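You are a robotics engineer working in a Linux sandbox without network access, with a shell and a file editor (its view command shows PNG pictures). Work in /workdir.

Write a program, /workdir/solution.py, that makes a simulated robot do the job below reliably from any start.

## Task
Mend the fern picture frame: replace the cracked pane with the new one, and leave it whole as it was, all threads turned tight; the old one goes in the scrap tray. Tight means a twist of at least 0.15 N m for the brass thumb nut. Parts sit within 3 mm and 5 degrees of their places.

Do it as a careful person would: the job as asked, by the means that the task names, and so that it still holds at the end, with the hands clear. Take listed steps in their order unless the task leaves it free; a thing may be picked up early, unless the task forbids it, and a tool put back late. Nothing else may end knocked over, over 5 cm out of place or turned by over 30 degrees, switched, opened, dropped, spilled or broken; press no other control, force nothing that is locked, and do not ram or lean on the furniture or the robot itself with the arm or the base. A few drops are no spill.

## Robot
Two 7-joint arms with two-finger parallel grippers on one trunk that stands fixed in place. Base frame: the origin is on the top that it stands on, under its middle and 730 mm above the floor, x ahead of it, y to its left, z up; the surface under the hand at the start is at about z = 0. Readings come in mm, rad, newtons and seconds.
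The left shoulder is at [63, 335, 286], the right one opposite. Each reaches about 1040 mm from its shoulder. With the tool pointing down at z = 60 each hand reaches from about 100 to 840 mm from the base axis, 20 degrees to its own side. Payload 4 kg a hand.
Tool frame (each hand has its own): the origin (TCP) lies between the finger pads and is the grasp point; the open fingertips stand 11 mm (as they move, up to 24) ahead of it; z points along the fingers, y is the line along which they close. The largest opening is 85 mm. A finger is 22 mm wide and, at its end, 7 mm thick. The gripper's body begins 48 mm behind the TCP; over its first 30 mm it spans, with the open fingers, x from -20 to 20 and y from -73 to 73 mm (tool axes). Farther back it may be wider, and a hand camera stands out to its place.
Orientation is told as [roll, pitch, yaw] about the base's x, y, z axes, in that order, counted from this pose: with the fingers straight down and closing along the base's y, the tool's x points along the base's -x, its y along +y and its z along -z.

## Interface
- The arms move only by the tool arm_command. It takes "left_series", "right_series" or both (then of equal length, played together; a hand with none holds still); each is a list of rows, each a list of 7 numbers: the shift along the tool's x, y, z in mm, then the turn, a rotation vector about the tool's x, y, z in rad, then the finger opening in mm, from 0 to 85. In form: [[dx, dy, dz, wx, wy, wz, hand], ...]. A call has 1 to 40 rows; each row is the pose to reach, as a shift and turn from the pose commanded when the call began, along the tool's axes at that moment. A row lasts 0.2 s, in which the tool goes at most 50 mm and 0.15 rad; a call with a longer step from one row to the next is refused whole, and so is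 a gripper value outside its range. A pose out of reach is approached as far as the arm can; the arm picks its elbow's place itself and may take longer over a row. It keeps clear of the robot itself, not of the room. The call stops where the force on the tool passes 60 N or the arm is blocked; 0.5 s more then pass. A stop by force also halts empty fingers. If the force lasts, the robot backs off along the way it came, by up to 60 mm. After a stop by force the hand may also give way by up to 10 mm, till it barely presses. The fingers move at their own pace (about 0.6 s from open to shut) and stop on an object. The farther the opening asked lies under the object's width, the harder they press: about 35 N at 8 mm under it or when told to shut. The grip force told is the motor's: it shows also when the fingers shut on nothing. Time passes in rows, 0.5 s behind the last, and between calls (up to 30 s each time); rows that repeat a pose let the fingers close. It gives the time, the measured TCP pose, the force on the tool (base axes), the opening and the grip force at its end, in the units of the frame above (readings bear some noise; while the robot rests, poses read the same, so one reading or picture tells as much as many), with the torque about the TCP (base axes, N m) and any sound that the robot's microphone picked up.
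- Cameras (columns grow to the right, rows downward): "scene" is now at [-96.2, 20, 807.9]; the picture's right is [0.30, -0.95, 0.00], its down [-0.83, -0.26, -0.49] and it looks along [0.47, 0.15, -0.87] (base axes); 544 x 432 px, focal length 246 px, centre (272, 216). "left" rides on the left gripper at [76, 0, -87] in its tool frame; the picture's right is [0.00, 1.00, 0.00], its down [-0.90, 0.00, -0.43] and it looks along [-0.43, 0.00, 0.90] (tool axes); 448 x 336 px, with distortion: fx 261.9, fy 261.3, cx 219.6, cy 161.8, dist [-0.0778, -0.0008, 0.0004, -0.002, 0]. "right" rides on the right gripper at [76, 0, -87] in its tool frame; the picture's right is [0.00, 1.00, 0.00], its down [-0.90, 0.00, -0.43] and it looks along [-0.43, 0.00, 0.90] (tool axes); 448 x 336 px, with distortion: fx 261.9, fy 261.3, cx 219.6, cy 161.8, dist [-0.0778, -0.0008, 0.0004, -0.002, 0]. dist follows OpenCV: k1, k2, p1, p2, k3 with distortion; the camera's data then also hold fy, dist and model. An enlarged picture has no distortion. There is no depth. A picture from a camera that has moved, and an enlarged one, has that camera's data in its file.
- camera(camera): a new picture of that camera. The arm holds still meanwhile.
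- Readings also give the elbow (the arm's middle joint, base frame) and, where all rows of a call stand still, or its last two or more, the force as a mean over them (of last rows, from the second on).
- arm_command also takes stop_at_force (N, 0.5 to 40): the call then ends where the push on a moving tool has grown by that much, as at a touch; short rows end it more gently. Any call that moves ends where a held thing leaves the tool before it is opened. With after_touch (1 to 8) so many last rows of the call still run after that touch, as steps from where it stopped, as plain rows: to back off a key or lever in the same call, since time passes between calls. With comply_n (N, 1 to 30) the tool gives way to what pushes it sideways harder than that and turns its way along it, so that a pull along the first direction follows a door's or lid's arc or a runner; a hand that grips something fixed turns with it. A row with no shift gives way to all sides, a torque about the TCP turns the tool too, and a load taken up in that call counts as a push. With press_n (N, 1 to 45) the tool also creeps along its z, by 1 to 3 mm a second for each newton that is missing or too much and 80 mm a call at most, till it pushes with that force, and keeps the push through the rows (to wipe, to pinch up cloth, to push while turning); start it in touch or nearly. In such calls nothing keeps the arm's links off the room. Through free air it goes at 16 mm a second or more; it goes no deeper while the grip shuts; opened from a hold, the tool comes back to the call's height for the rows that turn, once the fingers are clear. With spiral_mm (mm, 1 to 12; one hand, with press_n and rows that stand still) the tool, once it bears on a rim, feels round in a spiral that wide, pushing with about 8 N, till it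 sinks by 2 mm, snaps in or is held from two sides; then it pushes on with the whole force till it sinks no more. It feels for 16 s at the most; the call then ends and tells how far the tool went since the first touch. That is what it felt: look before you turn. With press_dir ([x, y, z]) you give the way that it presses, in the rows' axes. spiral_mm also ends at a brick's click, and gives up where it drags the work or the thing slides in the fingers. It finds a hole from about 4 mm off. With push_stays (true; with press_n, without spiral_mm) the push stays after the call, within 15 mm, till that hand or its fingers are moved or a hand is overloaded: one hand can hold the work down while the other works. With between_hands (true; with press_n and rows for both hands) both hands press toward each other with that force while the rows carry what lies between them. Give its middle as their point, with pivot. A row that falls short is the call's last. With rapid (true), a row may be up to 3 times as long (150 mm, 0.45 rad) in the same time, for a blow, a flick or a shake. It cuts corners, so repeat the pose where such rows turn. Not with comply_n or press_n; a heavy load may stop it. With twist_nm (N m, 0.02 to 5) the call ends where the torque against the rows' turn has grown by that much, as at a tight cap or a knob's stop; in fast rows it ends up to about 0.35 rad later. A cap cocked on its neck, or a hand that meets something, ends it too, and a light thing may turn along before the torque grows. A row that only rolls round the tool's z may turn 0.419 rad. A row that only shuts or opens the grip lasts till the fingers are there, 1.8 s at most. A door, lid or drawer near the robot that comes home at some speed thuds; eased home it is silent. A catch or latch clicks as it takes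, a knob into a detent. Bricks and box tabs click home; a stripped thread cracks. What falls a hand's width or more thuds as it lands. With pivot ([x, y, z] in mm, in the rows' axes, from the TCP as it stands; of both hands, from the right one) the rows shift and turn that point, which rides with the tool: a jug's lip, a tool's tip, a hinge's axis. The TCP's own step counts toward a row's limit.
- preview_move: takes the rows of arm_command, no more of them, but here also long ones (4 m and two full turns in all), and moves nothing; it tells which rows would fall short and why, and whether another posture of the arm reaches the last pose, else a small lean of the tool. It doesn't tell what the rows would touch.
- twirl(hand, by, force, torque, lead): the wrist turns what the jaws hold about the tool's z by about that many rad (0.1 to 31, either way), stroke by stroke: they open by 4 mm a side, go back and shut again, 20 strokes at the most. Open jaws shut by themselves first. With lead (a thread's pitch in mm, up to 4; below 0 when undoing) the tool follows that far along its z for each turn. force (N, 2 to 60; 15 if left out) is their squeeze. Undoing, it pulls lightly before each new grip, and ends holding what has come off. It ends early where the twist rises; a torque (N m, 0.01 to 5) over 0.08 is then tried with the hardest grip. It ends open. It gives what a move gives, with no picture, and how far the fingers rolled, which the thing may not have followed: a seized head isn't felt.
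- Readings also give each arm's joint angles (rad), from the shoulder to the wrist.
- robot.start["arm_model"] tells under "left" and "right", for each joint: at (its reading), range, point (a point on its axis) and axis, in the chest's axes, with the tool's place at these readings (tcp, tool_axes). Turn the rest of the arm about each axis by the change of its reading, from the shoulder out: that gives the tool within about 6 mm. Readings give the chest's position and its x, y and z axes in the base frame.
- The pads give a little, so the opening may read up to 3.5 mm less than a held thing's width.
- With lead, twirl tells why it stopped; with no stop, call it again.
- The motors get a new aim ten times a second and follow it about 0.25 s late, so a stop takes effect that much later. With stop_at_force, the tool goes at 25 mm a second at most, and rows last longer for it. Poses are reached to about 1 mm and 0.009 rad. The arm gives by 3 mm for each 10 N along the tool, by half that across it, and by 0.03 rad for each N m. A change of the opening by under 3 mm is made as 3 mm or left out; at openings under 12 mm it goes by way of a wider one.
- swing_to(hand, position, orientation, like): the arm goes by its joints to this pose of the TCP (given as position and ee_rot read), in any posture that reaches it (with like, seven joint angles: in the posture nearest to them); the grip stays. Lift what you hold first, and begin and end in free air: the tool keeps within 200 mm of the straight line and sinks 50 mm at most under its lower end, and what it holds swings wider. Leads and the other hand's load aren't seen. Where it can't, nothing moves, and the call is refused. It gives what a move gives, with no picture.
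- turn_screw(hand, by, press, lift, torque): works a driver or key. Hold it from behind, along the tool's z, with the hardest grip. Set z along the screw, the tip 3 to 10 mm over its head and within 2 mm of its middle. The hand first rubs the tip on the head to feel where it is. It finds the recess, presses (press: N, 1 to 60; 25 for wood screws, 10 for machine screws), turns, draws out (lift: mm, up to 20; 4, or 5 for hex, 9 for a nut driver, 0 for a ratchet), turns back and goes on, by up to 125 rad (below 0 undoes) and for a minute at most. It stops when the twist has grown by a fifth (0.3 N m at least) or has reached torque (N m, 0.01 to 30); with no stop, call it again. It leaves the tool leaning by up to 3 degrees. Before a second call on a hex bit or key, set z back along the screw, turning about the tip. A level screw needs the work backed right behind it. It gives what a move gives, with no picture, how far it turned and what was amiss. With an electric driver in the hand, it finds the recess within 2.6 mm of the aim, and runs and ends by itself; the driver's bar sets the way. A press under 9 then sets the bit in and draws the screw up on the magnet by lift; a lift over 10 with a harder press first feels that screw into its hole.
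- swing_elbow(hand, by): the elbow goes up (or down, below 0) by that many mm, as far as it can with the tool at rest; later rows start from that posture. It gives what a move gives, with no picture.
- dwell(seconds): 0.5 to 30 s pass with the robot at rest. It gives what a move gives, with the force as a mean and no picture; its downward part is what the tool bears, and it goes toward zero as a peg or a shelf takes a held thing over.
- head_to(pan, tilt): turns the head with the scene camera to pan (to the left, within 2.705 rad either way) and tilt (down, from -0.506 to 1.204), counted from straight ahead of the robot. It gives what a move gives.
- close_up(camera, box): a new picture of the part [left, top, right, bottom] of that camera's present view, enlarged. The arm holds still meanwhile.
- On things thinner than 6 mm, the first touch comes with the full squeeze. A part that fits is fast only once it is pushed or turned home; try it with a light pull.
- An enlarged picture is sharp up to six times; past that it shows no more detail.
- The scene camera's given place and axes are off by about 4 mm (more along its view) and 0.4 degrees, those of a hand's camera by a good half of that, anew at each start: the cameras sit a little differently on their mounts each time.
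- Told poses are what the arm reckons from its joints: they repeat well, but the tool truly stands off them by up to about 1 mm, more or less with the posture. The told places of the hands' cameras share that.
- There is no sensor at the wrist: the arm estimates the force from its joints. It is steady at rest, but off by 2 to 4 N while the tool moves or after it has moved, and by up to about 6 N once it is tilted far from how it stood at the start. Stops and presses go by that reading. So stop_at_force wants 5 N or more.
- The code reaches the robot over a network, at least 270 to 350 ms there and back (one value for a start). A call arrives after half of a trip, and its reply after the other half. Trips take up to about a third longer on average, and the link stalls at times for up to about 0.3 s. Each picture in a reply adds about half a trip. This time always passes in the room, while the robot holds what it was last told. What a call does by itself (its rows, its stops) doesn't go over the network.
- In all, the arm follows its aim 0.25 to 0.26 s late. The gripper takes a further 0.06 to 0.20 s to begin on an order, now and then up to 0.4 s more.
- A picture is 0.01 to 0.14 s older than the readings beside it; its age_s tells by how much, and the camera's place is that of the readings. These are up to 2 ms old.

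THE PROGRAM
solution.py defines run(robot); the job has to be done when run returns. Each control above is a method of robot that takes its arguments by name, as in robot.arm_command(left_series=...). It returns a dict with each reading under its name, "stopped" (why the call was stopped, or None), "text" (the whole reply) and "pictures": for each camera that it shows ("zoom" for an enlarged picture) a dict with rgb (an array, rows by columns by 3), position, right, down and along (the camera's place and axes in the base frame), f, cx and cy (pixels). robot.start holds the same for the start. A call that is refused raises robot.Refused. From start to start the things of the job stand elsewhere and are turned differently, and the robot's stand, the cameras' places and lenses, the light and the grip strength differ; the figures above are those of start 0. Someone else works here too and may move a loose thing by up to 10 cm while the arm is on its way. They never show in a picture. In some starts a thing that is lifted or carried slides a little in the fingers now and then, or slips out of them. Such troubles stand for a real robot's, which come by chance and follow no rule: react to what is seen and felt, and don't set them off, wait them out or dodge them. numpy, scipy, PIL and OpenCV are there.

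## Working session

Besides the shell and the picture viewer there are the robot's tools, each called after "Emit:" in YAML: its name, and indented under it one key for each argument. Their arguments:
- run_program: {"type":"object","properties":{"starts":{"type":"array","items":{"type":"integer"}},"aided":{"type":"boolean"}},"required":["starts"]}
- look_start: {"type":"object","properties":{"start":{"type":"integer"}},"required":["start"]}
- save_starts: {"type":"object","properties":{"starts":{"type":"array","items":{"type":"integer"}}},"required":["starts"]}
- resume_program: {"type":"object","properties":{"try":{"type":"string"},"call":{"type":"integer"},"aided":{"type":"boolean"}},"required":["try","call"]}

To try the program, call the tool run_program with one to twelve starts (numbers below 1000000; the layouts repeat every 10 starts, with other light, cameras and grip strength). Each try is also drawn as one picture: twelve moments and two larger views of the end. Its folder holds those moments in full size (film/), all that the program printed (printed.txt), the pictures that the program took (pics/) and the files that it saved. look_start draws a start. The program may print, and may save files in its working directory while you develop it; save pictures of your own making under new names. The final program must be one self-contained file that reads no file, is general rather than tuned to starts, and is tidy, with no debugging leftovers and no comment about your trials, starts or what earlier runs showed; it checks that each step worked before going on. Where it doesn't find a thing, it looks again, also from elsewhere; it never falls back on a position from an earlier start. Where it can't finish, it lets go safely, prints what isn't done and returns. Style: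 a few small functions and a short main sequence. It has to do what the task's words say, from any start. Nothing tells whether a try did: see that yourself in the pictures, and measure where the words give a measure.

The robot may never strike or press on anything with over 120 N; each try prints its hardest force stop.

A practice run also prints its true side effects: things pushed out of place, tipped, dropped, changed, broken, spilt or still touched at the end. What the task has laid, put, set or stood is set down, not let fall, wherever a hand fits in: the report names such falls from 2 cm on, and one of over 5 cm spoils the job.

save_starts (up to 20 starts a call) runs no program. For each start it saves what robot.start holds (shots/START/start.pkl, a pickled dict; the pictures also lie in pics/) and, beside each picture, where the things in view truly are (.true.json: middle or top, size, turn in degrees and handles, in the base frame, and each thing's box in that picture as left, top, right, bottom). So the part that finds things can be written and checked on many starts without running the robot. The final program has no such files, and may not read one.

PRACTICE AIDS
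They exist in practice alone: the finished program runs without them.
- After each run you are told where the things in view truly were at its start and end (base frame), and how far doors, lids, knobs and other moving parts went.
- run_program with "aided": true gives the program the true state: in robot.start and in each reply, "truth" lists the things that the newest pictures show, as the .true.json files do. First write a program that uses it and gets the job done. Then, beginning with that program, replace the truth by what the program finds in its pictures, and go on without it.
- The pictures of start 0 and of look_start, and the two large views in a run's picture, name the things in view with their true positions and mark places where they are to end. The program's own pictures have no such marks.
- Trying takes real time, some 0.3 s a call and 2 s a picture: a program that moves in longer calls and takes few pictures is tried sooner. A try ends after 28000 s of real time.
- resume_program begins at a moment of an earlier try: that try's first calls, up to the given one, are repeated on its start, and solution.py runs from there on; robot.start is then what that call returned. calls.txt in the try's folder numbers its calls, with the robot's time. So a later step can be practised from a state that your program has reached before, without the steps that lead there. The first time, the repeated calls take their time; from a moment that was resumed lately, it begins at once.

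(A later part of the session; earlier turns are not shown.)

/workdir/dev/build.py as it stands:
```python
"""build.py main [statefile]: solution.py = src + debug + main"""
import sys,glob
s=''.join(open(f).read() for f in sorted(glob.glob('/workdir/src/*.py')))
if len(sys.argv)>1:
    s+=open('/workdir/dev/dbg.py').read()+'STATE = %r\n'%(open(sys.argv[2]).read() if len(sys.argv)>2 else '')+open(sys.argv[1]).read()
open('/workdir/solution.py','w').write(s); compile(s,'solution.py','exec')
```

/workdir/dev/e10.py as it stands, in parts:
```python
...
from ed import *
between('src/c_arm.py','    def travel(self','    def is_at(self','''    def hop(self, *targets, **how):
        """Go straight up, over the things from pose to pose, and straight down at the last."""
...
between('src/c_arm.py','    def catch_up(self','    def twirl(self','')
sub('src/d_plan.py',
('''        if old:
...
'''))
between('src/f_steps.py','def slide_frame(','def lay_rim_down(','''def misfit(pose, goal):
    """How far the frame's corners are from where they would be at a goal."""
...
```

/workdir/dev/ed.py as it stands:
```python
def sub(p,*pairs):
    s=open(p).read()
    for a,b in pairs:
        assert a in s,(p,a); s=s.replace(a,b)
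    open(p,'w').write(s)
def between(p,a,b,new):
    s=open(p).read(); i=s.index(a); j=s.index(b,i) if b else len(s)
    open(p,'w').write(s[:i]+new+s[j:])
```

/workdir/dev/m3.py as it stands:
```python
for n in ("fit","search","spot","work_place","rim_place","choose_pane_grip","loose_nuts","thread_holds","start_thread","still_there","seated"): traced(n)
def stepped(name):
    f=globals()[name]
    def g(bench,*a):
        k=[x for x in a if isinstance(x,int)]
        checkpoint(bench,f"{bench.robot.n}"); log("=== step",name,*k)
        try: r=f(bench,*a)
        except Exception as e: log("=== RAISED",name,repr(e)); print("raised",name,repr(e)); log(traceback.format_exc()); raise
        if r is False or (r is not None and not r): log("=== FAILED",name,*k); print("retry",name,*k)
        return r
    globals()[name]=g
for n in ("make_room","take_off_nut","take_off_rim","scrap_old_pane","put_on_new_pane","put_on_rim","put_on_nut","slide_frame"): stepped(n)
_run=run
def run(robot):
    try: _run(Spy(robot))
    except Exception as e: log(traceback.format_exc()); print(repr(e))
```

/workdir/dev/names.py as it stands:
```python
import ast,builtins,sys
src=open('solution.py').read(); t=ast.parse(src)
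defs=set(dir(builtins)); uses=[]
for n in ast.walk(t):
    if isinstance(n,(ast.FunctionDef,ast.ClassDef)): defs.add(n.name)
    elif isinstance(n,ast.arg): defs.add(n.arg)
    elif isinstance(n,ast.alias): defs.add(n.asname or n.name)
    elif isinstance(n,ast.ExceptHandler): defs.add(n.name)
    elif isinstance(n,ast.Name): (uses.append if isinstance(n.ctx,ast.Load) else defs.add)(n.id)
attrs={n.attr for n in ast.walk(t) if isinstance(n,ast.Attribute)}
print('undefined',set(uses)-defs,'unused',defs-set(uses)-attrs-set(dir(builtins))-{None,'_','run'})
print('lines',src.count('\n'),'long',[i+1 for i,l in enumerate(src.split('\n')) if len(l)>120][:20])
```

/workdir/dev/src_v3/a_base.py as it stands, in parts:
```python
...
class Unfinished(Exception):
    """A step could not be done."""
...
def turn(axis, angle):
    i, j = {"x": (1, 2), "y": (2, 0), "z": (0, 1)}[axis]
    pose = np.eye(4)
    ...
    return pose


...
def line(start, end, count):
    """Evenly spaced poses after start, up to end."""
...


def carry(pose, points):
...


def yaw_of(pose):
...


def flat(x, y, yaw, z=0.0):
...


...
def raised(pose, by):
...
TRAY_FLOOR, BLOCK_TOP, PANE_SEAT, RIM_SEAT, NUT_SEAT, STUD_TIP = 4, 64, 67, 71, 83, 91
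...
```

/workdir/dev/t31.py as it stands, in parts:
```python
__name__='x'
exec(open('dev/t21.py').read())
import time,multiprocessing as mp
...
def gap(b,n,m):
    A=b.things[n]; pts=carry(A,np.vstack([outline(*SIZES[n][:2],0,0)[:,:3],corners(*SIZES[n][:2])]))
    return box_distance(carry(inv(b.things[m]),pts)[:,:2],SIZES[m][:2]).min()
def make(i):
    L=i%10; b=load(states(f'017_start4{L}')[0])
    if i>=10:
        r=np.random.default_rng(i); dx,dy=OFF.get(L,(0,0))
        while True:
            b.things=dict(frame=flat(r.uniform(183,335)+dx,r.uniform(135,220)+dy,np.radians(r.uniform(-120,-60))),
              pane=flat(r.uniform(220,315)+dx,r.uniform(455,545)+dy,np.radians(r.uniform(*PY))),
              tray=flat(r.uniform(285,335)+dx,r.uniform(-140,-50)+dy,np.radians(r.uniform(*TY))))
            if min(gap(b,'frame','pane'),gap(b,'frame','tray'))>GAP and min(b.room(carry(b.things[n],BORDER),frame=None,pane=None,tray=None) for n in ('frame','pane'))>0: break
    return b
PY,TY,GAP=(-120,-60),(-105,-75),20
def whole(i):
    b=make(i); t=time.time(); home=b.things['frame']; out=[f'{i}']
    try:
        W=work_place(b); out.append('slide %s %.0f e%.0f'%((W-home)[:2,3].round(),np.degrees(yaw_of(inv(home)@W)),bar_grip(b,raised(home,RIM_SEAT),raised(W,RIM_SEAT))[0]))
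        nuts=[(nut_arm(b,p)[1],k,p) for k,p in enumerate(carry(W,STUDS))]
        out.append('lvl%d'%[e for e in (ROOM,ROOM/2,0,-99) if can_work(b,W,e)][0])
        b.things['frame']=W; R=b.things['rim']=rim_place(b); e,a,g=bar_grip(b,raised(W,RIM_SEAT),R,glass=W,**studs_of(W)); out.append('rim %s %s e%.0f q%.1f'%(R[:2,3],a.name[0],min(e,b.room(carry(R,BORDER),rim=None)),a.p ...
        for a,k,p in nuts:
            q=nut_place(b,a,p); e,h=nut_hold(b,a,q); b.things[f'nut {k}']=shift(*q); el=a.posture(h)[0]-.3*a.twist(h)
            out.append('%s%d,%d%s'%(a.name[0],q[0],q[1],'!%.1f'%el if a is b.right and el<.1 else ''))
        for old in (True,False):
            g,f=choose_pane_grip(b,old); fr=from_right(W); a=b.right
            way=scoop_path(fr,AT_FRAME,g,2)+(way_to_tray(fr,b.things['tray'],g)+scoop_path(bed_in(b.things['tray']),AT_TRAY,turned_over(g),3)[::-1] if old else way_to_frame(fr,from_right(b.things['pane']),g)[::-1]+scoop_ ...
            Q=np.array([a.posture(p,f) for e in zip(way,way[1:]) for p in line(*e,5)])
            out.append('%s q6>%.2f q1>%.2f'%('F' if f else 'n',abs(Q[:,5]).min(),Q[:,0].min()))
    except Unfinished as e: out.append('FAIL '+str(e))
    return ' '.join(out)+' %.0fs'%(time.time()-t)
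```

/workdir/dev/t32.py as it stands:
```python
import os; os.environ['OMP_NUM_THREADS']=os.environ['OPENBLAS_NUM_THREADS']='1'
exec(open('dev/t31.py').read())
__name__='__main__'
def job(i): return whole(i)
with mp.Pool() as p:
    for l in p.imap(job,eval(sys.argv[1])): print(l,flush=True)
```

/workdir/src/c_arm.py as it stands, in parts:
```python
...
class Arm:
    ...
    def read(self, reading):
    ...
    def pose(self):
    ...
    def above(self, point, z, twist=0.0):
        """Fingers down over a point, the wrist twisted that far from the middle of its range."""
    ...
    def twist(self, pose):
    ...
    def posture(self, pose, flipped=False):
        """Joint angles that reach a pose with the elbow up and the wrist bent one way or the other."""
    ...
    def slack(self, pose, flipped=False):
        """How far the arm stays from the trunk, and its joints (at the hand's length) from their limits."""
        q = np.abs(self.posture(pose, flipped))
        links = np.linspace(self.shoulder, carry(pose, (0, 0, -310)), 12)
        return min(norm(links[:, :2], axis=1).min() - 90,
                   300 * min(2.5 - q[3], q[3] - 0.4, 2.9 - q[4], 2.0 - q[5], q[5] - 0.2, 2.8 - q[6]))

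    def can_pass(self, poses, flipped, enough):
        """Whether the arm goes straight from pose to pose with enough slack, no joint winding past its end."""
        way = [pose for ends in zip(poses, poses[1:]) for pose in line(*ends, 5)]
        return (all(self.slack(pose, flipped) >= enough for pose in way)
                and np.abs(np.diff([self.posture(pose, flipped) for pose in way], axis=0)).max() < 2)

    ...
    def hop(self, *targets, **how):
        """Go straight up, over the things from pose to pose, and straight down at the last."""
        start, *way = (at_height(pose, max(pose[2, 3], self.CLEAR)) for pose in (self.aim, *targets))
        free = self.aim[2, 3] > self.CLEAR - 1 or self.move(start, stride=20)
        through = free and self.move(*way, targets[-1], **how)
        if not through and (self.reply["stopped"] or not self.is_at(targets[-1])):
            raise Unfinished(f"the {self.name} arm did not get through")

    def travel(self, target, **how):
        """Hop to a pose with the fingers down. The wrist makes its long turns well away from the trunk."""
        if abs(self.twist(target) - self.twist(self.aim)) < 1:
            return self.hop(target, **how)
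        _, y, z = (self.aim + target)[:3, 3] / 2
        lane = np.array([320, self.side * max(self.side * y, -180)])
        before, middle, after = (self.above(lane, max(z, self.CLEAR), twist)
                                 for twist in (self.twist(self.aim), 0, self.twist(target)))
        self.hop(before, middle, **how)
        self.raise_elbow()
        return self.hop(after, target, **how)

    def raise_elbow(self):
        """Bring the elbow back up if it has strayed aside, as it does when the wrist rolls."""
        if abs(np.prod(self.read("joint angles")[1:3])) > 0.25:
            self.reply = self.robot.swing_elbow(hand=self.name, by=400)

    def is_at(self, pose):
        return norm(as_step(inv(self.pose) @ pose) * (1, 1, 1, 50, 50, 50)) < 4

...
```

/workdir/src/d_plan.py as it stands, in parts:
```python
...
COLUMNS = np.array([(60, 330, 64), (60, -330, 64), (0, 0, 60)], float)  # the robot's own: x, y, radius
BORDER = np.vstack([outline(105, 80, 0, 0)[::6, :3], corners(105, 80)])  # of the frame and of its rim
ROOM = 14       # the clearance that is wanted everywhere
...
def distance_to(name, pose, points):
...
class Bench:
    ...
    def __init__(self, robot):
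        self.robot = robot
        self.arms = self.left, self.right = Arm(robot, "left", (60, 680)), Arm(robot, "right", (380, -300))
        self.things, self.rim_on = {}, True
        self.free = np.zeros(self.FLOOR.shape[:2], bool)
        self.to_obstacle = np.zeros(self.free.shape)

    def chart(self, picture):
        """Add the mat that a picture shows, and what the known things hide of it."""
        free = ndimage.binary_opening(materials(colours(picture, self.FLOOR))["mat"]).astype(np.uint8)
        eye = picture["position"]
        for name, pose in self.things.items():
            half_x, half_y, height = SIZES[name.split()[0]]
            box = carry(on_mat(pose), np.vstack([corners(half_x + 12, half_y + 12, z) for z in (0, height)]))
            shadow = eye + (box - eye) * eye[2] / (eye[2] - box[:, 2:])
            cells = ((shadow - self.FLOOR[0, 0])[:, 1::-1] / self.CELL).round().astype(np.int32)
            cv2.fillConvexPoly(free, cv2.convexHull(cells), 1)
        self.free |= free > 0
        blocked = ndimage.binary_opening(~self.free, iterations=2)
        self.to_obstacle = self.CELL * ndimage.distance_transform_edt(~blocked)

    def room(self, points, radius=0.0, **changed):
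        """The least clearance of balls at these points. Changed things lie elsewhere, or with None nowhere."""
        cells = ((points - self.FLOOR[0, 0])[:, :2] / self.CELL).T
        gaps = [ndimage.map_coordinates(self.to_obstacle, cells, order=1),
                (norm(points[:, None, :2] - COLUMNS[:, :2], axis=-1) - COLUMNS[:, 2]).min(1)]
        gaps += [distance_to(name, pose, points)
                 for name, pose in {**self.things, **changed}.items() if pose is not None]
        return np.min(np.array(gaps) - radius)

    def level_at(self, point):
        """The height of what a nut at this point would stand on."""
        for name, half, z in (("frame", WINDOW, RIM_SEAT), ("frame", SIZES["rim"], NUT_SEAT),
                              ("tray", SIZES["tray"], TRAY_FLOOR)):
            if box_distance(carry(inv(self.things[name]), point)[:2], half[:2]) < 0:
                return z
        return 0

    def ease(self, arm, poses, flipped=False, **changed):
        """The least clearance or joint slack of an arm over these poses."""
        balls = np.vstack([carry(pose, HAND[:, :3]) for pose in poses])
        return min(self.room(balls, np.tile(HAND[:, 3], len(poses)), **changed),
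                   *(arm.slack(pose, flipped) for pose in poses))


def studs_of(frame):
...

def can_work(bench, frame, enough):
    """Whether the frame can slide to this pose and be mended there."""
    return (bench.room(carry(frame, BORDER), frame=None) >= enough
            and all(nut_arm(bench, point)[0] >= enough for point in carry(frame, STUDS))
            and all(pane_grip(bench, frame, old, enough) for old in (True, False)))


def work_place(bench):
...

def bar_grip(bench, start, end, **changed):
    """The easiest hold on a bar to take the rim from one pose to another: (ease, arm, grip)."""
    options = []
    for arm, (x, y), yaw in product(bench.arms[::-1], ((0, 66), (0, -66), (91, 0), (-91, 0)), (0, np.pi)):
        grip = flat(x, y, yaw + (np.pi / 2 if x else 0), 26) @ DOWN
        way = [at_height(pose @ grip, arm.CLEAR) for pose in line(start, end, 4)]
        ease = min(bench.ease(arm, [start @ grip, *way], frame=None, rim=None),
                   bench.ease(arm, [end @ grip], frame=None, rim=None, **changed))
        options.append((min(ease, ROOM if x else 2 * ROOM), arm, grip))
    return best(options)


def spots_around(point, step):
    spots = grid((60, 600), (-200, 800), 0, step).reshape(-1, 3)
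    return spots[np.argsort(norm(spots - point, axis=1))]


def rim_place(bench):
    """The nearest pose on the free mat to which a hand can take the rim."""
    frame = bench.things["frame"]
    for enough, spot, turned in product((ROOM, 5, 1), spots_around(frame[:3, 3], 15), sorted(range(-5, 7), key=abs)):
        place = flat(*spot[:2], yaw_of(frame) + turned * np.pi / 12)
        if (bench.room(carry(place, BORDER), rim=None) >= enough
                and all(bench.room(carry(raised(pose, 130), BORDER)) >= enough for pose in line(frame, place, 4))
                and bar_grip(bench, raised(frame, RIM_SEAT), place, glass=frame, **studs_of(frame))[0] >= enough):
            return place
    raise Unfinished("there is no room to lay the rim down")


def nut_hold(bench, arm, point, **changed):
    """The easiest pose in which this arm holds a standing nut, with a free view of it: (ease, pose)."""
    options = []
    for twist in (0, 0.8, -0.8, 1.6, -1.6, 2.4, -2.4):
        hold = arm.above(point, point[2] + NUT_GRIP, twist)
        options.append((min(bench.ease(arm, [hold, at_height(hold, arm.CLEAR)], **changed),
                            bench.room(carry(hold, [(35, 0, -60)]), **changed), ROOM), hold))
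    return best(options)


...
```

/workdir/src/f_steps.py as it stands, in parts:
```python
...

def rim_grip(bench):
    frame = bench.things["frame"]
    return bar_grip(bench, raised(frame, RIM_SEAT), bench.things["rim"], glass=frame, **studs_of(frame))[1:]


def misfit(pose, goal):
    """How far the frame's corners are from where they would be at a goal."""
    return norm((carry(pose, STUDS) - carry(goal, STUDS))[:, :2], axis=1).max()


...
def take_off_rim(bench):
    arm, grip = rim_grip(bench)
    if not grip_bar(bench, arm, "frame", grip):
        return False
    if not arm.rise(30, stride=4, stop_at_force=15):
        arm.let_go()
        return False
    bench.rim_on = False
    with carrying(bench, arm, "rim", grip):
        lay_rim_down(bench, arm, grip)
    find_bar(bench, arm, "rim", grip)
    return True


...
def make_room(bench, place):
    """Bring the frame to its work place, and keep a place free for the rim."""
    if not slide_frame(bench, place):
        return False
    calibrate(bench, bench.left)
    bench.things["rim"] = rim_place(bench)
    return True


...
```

View /workdir/m.png

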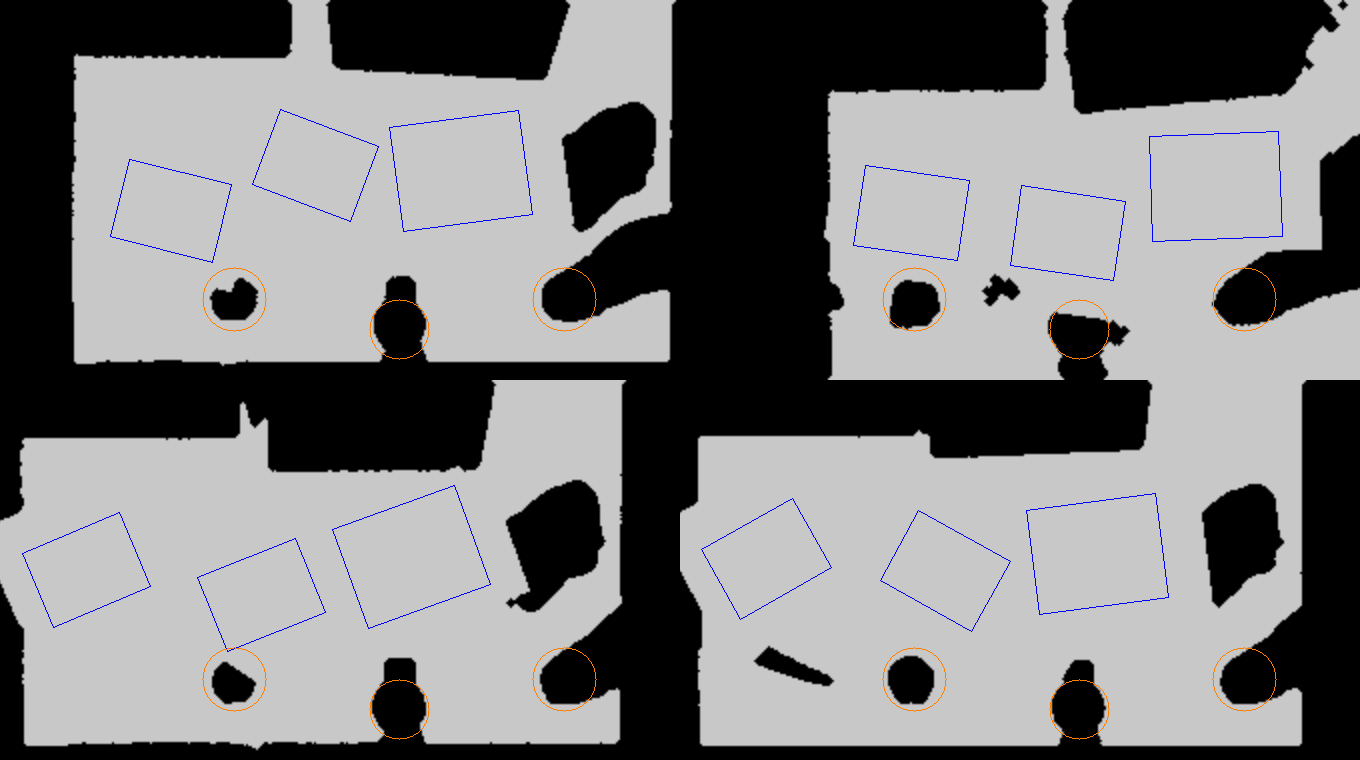

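```bash
cd /workdir && cat > dev/e11.py <<'E'
import sys; sys.path.insert(0,'dev')
from ed import *
sub('src/c_arm.py',
('lane = np.array([320, self.side * max(self.side * y, -180)])','lane = np.array([320, np.clip(y, 0, self.shoulder[1] + 510)])'),
('''    def can_pass(self''','''    def elbow(self, pose):
        """Where the elbow is, seen from above. Twisting a downward hand leads it aside."""
        q = self.posture(pose)
        ahead, aside = 421 * np.sin(q[1]), 75 * self.twist(pose) * pose[2, 2]
        return carry(flat(*self.shoulder[:2], -self.side * q[0]), (ahead, aside, 0))

    def can_pass(self'''),
('q[5] - 0.2','q[5] - 0.35'),
('''        through = free and''','''        if abs(np.prod(self.read("joint angles")[1:3])) > 0.3:  # the elbow has strayed aside
            self.reply = self.robot.swing_elbow(hand=self.name, by=400)
        through = free and'''),
('''        self.raise_elbow()
''',''))
between('src/c_arm.py','    def raise_elbow','    def is_at','')
sub('src/d_plan.py',
('''        self.to_obstacle = np.zeros(self.free.shape)
''','''        self.to_obstacle, self.right_edge = np.zeros(self.free.shape), 0.0
'''),
('''distance_transform_edt(~blocked)
''','''distance_transform_edt(~blocked)
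        self.right_edge = self.FLOOR[self.to_obstacle > 20][:, 1].min() - 20
'''),
('''                   *(arm.slack(pose, flipped) for pose in poses))''','''                   *(min(arm.slack(pose, flipped), arm.elbow(pose)[1] - 70 - self.right_edge) for pose in poses))'''))
sub('dev/t21.py',("    return b\n","    b.right_edge=b.FLOOR[b.to_obstacle>20][:,1].min()-20\n    return b\n"))
sub('dev/t31.py',("(-120,-60),(-105,-75),20","(-120,-60),(-120,-60),12"),("f'017_start4{L}'","'015_start36' if L==6 else f'017_start4{L}'"))
E
python dev/e11.py; time python dev/t32.py 'range(70)' | cut -c1-175
```

```text
0 slide [0. 0.] 10 e28 lvl14 rim [120. 145.] r e16 q1.9 r220,270 r440,30!0.0 r160,140 r170,20 n q6>1.24 q1>0.14 n q6>0.50 q1>0.28 10s
1 slide [15.  0.] 30 e28 lvl14 rim [135. 145.] r e10 q1.8 r140,180 l430,310 r390,70 r150,120 n q6>0.83 q1>0.34 F q6>0.52 q1>0.36 10s
2 slide [45. 15.] 20 e28 lvl14 rim [105. 145.] r e9 q1.6 r430,250 l430,320 r420,160 r130,130 n q6>0.83 q1>0.40 n q6>0.47 q1>0.45 7s
3 slide [-30. -15.] -20 e28 lvl14 rim [405. 415.] l e14 q9.0 r170,210 r420,260 r420,40!0.1 r180,80 n q6>1.24 q1>0.15 n q6>0.62 q1>0.24 4s
4 slide [105.  15.] 20 e28 lvl14 rim [135. 160.] r e8 q1.7 r230,330 r420,260 r440,120 r150,130 n q6>1.02 q1>0.21 F q6>0.93 q1>0.31 10s
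5 slide [105.   0.] 0 e28 lvl14 rim [135. 145.] r e5 q1.8 r140,180 r420,260 r400,50 r150,120 n q6>0.92 q1>0.23 n q6>0.64 q1>0.35 7s
6 slide [30.  0.] 20 e28 lvl14 rim [390. 115.] r e14 q0.4 r140,160 r250,190 l360,-100 r380,90 n q6>0.97 q1>-0.32 n q6>0.77 q1>-0.17 7s
7 slide [105.  15.] -40 e14 lvl14 rim [120. 190.] r e7 q1.7 l410,430 l460,450 r150,190 r190,350 n q6>0.83 q1>0.48 F q6>0.56 q1>1.09 8s
8 slide [60. 15.] 20 e28 lvl14 rim [120. 175.] r e17 q1.7 l410,430 l470,440 r440,90 r290,130 n q6>0.69 q1>0.51 F q6>0.48 q1>1.07 6s
9 slide [45.  0.] 10 e28 lvl14 rim [405. -20.] r e14 q0.2 r170,140 r350,130 r400,-60 l150,-160 n q6>1.15 q1>-0.26 n q6>0.96 q1>-0.26 2s
10 slide [0. 0.] 0 e28 lvl14 rim [ 90. 130.] r e14 q1.4 r350,50 r250,60 r220,330 l430,340 n q6>1.10 q1>0.19 F q6>0.96 q1>0.39 2s
11 slide [ 75. -15.] -10 e28 lvl14 rim [435. 385.] l e14 q9.0 l400,70 r150,110 r150,200 r410,230 n q6>1.27 q1>0.18 F q6>1.18 q1>0.26 4s
12 slide [90. 15.] 10 e28 lvl14 rim [120. 130.] r e14 q1.6 l360,70 r280,80 r440,240 l450,320 n q6>1.10 q1>0.23 F q6>0.43 q1>0.49 11s
13 slide [0. 0.] -10 e28 lvl14 rim [150. 160.] r e10 q1.7 l400,70 r280,50 r150,200 l430,300 n q6>0.98 q1>0.17 n q6>0.79 q1>0.35 5s
14 slide [15.  0.] 20 e28 lvl14 rim [435. 400.] l e6 q9.0 l400,100 r150,120 r190,350 r420,250 n q6>1.10 q1>0.19 n q6>0.46 q1>0.40 8s
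15 slide [0. 0.] 0 e28 lvl14 rim [405. 415.] l e14 q9.0 l400,110 r150,130 r140,220 r430,250 n q6>1.17 q1>0.21 n q6>0.47 q1>0.38 2s
16 slide [-15. -30.] -20 e28 lvl7 rim [405. 130.] r e4 q0.4 l410,90 r120,150 r180,180 l390,140 n q6>0.99 q1>-0.24 F q6>0.85 q1>-0.08 21s
17 slide [60.  0.] 10 e22 lvl14 rim [420. 490.] l e14 q9.0 r190,170 r160,230 l400,460 l480,330 n q6>0.64 q1>0.61 F q6>0.44 q1>0.63 3s
18 slide [75. 30.] -10 e26 lvl14 rim [420. 550.] l e14 q9.0 r400,200 r200,210 l410,520 l480,380 n q6>0.60 q1>0.59 F q6>0.53 q1>1.07 4s
19 slide [15.  0.] 20 e28 lvl14 rim [435.  55.] r e14 q-0.1 r380,-120 l150,-100 l110,-60 l420,90 n q6>0.98 q1>-0.46 n q6>0.87 q1>-0.24 4s
20 slide [75.  0.] 20 e28 lvl14 rim [420. 430.] l e14 q9.0 l420,120 r170,130 r180,220 l430,240 n q6>1.08 q1>0.27 n q6>0.43 q1>0.41 6s
21 slide [0. 0.] 0 e28 lvl14 rim [135. 160.] r e8 q1.7 r390,50 r230,20 r210,320 r420,260 n q6>0.98 q1>0.17 F q6>0.82 q1>0.28 5s
22 slide [30.  0.] -10 e28 lvl7 rim [435. 415.] l e14 q9.0 r370,110 r160,90 r130,190 l420,260 n q6>1.23 q1>0.29 n q6>0.78 q1>0.47 11s
23 slide [0. 0.] 10 e28 lvl14 rim [420. 385.] l e6 q9.0 l390,60 r150,140 r160,200 r430,230 n q6>1.20 q1>0.19 F q6>1.09 q1>0.35 6s
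24 slide [ 30. -30.] 10 e28 lvl14 rim [435. 175.] r e14 q1.3 l430,150 r160,40 r210,280 r290,300 n q6>1.23 q1>0.12 n q6>0.62 q1>0.20 2s
25 slide [90.  0.] 30 e28 lvl14 rim [405. 325.] l e14 q9.0 r400,50 r210,20 r140,180 r260,320 n q6>1.17 q1>0.12 n q6>0.49 q1>0.24 7s
26 slide [15. 15.] 30 e28 lvl14 rim [390. 130.] r e14 q0.1 l350,-100 l120,-130 r150,170 r260,180 n q6>0.96 q1>-0.37 n q6>0.85 q1>-0.15 2s
27 slide [45. 30.] 0 e28 lvl14 rim [420. 490.] l e5 q9.0 r210,180 r170,230 l400,460 l430,510 n q6>0.57 q1>0.60 F q6>0.61 q1>1.12 6s
28 slide [15. 15.] -20 e28 lvl7 rim [420. 550.] l e14 q9.0 r200,210 r170,260 l410,510 l480,370 n q6>0.64 q1>0.66 F q6>0.51 q1>0.59 4s
29 slide [150.   0.] -10 e28 lvl0 rim [165.  -5.] r e14 q1.7 l440,-170 r180,20 l370,130 r430,120 n q6>1.03 q1>-0.64 n q6>1.06 q1>-0.24 51s
30 slide [60.  0.] 20 e28 lvl14 rim [435. 100.] r e1 q1.2 l420,80 r150,110 r220,330 r410,260 n q6>1.12 q1>0.12 F q6>1.02 q1>0.29 11s
31 slide [ 60. -15.] 0 e28 lvl14 rim [120. 130.] r e7 q1.5 r420,70 r140,100 r220,310 r370,280 n q6>1.04 q1>0.18 F q6>0.41 q1>0.26 5s
32 slide [90. 30.] 0 e28 lvl14 rim [105. 130.] r e6 q1.7 l430,150 r130,110 r430,250 l440,300 n q6>1.23 q1>0.27 F q6>1.02 q1>0.47 9s
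33 slide [30.  0.] -10 e28 lvl14 rim [405. 430.] l e14 q9.0 r440,170 l150,-70 r170,240 r450,230 n q6>0.94 q1>0.27 n q6>0.50 q1>0.31 4s
34 slide [120.  15.] 20 e28 lvl14 rim [120. 160.] r e11 q1.7 r440,140 r140,140 r430,250 l430,320 n q6>0.94 q1>0.33 n q6>0.48 q1>0.53 8s
35 slide [0. 0.] 0 e28 lvl14 rim [120. 145.] r e5 q1.7 r410,90 r140,120 r230,320 r450,50 n q6>1.13 q1>0.16 F q6>0.43 q1>0.48 6s
36 slide [60.  0.] 0 e28 lvl14 rim [390. 100.] r e3 q1.2 r330,-70 l150,-70 r370,110 r350,250 n q6>0.89 q1>-0.35 n q6>0.85 q1>-0.04 9s
37 slide [ 15. -30.] 30 e28 lvl7 rim [135. 145.] r e8 q1.5 r160,130 r200,10 r130,180 l420,380 n q6>0.50 q1>0.64 F q6>0.49 q1>0.46 18s
38 slide [120.   0.] -20 e14 lvl14 rim [420. 505.] l e6 q9.0 r430,160 r210,190 l400,480 l420,530 n q6>0.69 q1>0.60 F q6>0.60 q1>0.62 8s
39 slide [0. 0.] 20 e28 lvl14 rim [435.  55.] r e11 q-0.1 r380,-110 l130,-110 l420,70 r310,130 n q6>0.87 q1>-0.32 n q6>1.08 q1>-0.32 7s
40 slide [15.  0.] -0 e28 lvl14 rim [135. 160.] r e11 q1.5 l440,90 l440,40 r210,320 r420,260 n q6>1.08 q1>0.20 n q6>0.53 q1>0.29 5s
41 slide [ 0. 15.] 10 e28 lvl14 rim [ 60. 160.] r e14 q1.3 r430,100 r200,210 r220,340 l430,350 n q6>0.92 q1>0.29 F q6>0.64 q1>0.36 3s
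42 slide [ 0. 30.] -10 e28 lvl14 rim [135. 115.] r e14 q1.6 r440,160 r290,60 r130,150 l430,310 n q6>1.00 q1>0.22 F q6>0.76 q1>0.40 2s
43 slide [30.  0.] -30 e28 lvl14 rim [420. 430.] l e9 q9.0 r400,120 r150,150 r130,210 l420,270 n q6>1.10 q1>0.27 n q6>0.69 q1>0.38 6s
44 slide [90. 15.] 30 e28 lvl14 rim [105. 145.] r e14 q1.6 r440,150 r130,120 r210,320 r380,280 n q6>1.04 q1>0.16 n q6>0.59 q1>0.25 5s
45 slide [30.  0.] 20 e28 lvl14 rim [150. 115.] r e14 q1.6 r390,40 r170,90 r240,340 l430,340 n q6>0.84 q1>0.25 F q6>0.70 q1>0.28 6s
46 slide [-30. -15.] 20 e28 lvl14 rim [405. 115.] r e6 q0.3 l340,-70 r360,-120 r130,210 r390,140 n q6>0.97 q1>-0.50 n q6>0.78 q1>-0.07 8s
47 slide [30. 15.] -10 e28 lvl14 rim [390. 535.] l e17 q9.0 l480,380 r180,240 l380,510 l400,560 n q6>0.49 q1>0.74 F q6>0.47 q1>0.63 3s
48 slide [90. 15.] -10 e25 lvl14 rim [120. 190.] r e8 q1.7 r430,130 r160,200 l400,460 l480,380 n q6>0.69 q1>0.57 F q6>0.54 q1>1.00 7s
49 slide [15. 30.] 10 e28 lvl14 rim [375. 115.] r e15 q1.5 l330,-80 r370,-120 r130,180 r170,220 n q6>0.94 q1>-0.56 n q6>0.86 q1>-0.13 3s
50 slide [15.  0.] -0 e28 lvl14 rim [ 90. 130.] r e14 q1.4 r430,70 r190,220 r190,350 l440,310 n q6>0.93 q1>0.28 n q6>0.56 q1>0.38 2s
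51 slide [30.  0.] -20 e28 lvl14 rim [435. 430.] l e14 q9.0 r350,60 r160,130 r160,200 l420,270 n q6>1.08 q1>0.20 F q6>0.63 q1>0.36 3s
52 slide [30. 45.] 0 e28 lvl14 rim [135. 100.] r e14 q1.4 r370,80 r300,80 r430,250 l430,320 n q6>0.88 q1>0.26 F q6>0.79 q1>0.47 6s
53 slide [150.  15.] 10 e28 lvl14 rim [105. 175.] r e15 q1.8 l420,60 r220,70 r190,320 l450,350 n q6>1.04 q1>0.26 n q6>0.60 q1>0.37 5s
54 slide [60.  0.] 10 e28 lvl14 FAIL there is no room to lay the rim down 13s
55 slide [60. 15.] -10 e28 lvl14 rim [420. 400.] l e14 q9.0 r190,60 r190,120 r220,330 r190,230 n q6>1.10 q1>0.20 F q6>0.51 q1>0.25 5s
56 slide [30.  0.] 20 e28 lvl14 rim [375. 115.] r e14 q1.3 l350,-50 r150,190 r360,120 r320,260 n q6>1.10 q1>-0.25 n q6>0.83 q1>-0.02 2s
57 slide [90. 60.] -10 e26 lvl14 rim [ 90. 610.] l e7 q9.0 l390,150 r220,180 l400,460 l470,380 n q6>0.48 q1>0.67 F q6>0.40 q1>0.88 12s
58 slide [ 75. -15.] -10 e28 lvl14 rim [390. 505.] l e16 q9.0 r380,160 r180,190 l390,490 l470,350 n q6>0.84 q1>0.47 F q6>0.49 q1>0.70 3s
59 slide [-15.  15.] -0 e28 lvl14 rim [ 105. -125.] l e14 q9.0 r390,-150 r170,30 r220,120 r410,110 n q6>0.95 q1>-0.58 n q6>0.81 q1>-0.29 2s
60 slide [0. 0.] -0 e28 lvl14 rim [105. 130.] r e16 q2.0 r420,30 r140,110 r200,240 r480,220 n q6>1.08 q1>0.14 F q6>0.49 q1>0.24 2s
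61 slide [0. 0.] -10 e28 lvl14 rim [420. 400.] l e6 q9.0 l410,100 r190,50 r190,350 r420,240 n q6>1.17 q1>0.18 n q6>0.52 q1>0.32 5s
62 slide [15. 30.] -20 e28 lvl14 rim [ 90. 130.] r e5 q2.1 l410,110 r120,120 r420,260 l430,320 n q6>0.91 q1>0.35 F q6>1.03 q1>0.43 6s
63 slide [45.  0.] 10 e28 lvl14 rim [135. 145.] r e6 q1.9 r360,60 r250,70 r150,180 l430,350 n q6>1.00 q1>0.23 F q6>0.43 q1>0.48 7s
64 slide [120.  15.] 10 e28 lvl14 rim [135. 145.] r e14 q1.7 r450,130 r150,110 r190,350 l420,280 n q6>1.00 q1>0.20 F q6>0.90 q1>0.27 4s
65 slide [105.   0.] 10 e28 lvl14 rim [435. 415.] l e14 q9.0 r360,30 r170,90 r230,330 r420,260 n q6>1.11 q1>0.15 n q6>0.40 q1>0.31 7s
66 slide [-30.   0.] 40 e28 lvl14 rim [390. 145.] r e7 q0.1 l360,-80 r390,-140!-0.2 r130,170 r240,200 n q6>0.89 q1>-0.37 n q6>0.78 q1>-0.12 12s
67 slide [90. 15.] 10 e25 lvl7 rim [405. 520.] l e14 q9.0 l470,340 r170,200 l390,490 l400,540 n q6>0.69 q1>0.57 F q6>0.38 q1>0.64 9s
68 slide [60. 30.] -20 e28 lvl14 FAIL there is no room to lay the rim down 12s
69 slide [0. 0.] -10 e28 lvl14 rim [ 75. 160.] r e14 q1.3 r430,-50 l160,-90 r230,150 l410,90 n q6>0.87 q1>-0.39 n q6>0.83 q1>-0.19 3s
real	4m7.830s
user	8m4.058s
sys	0m0.077s
```

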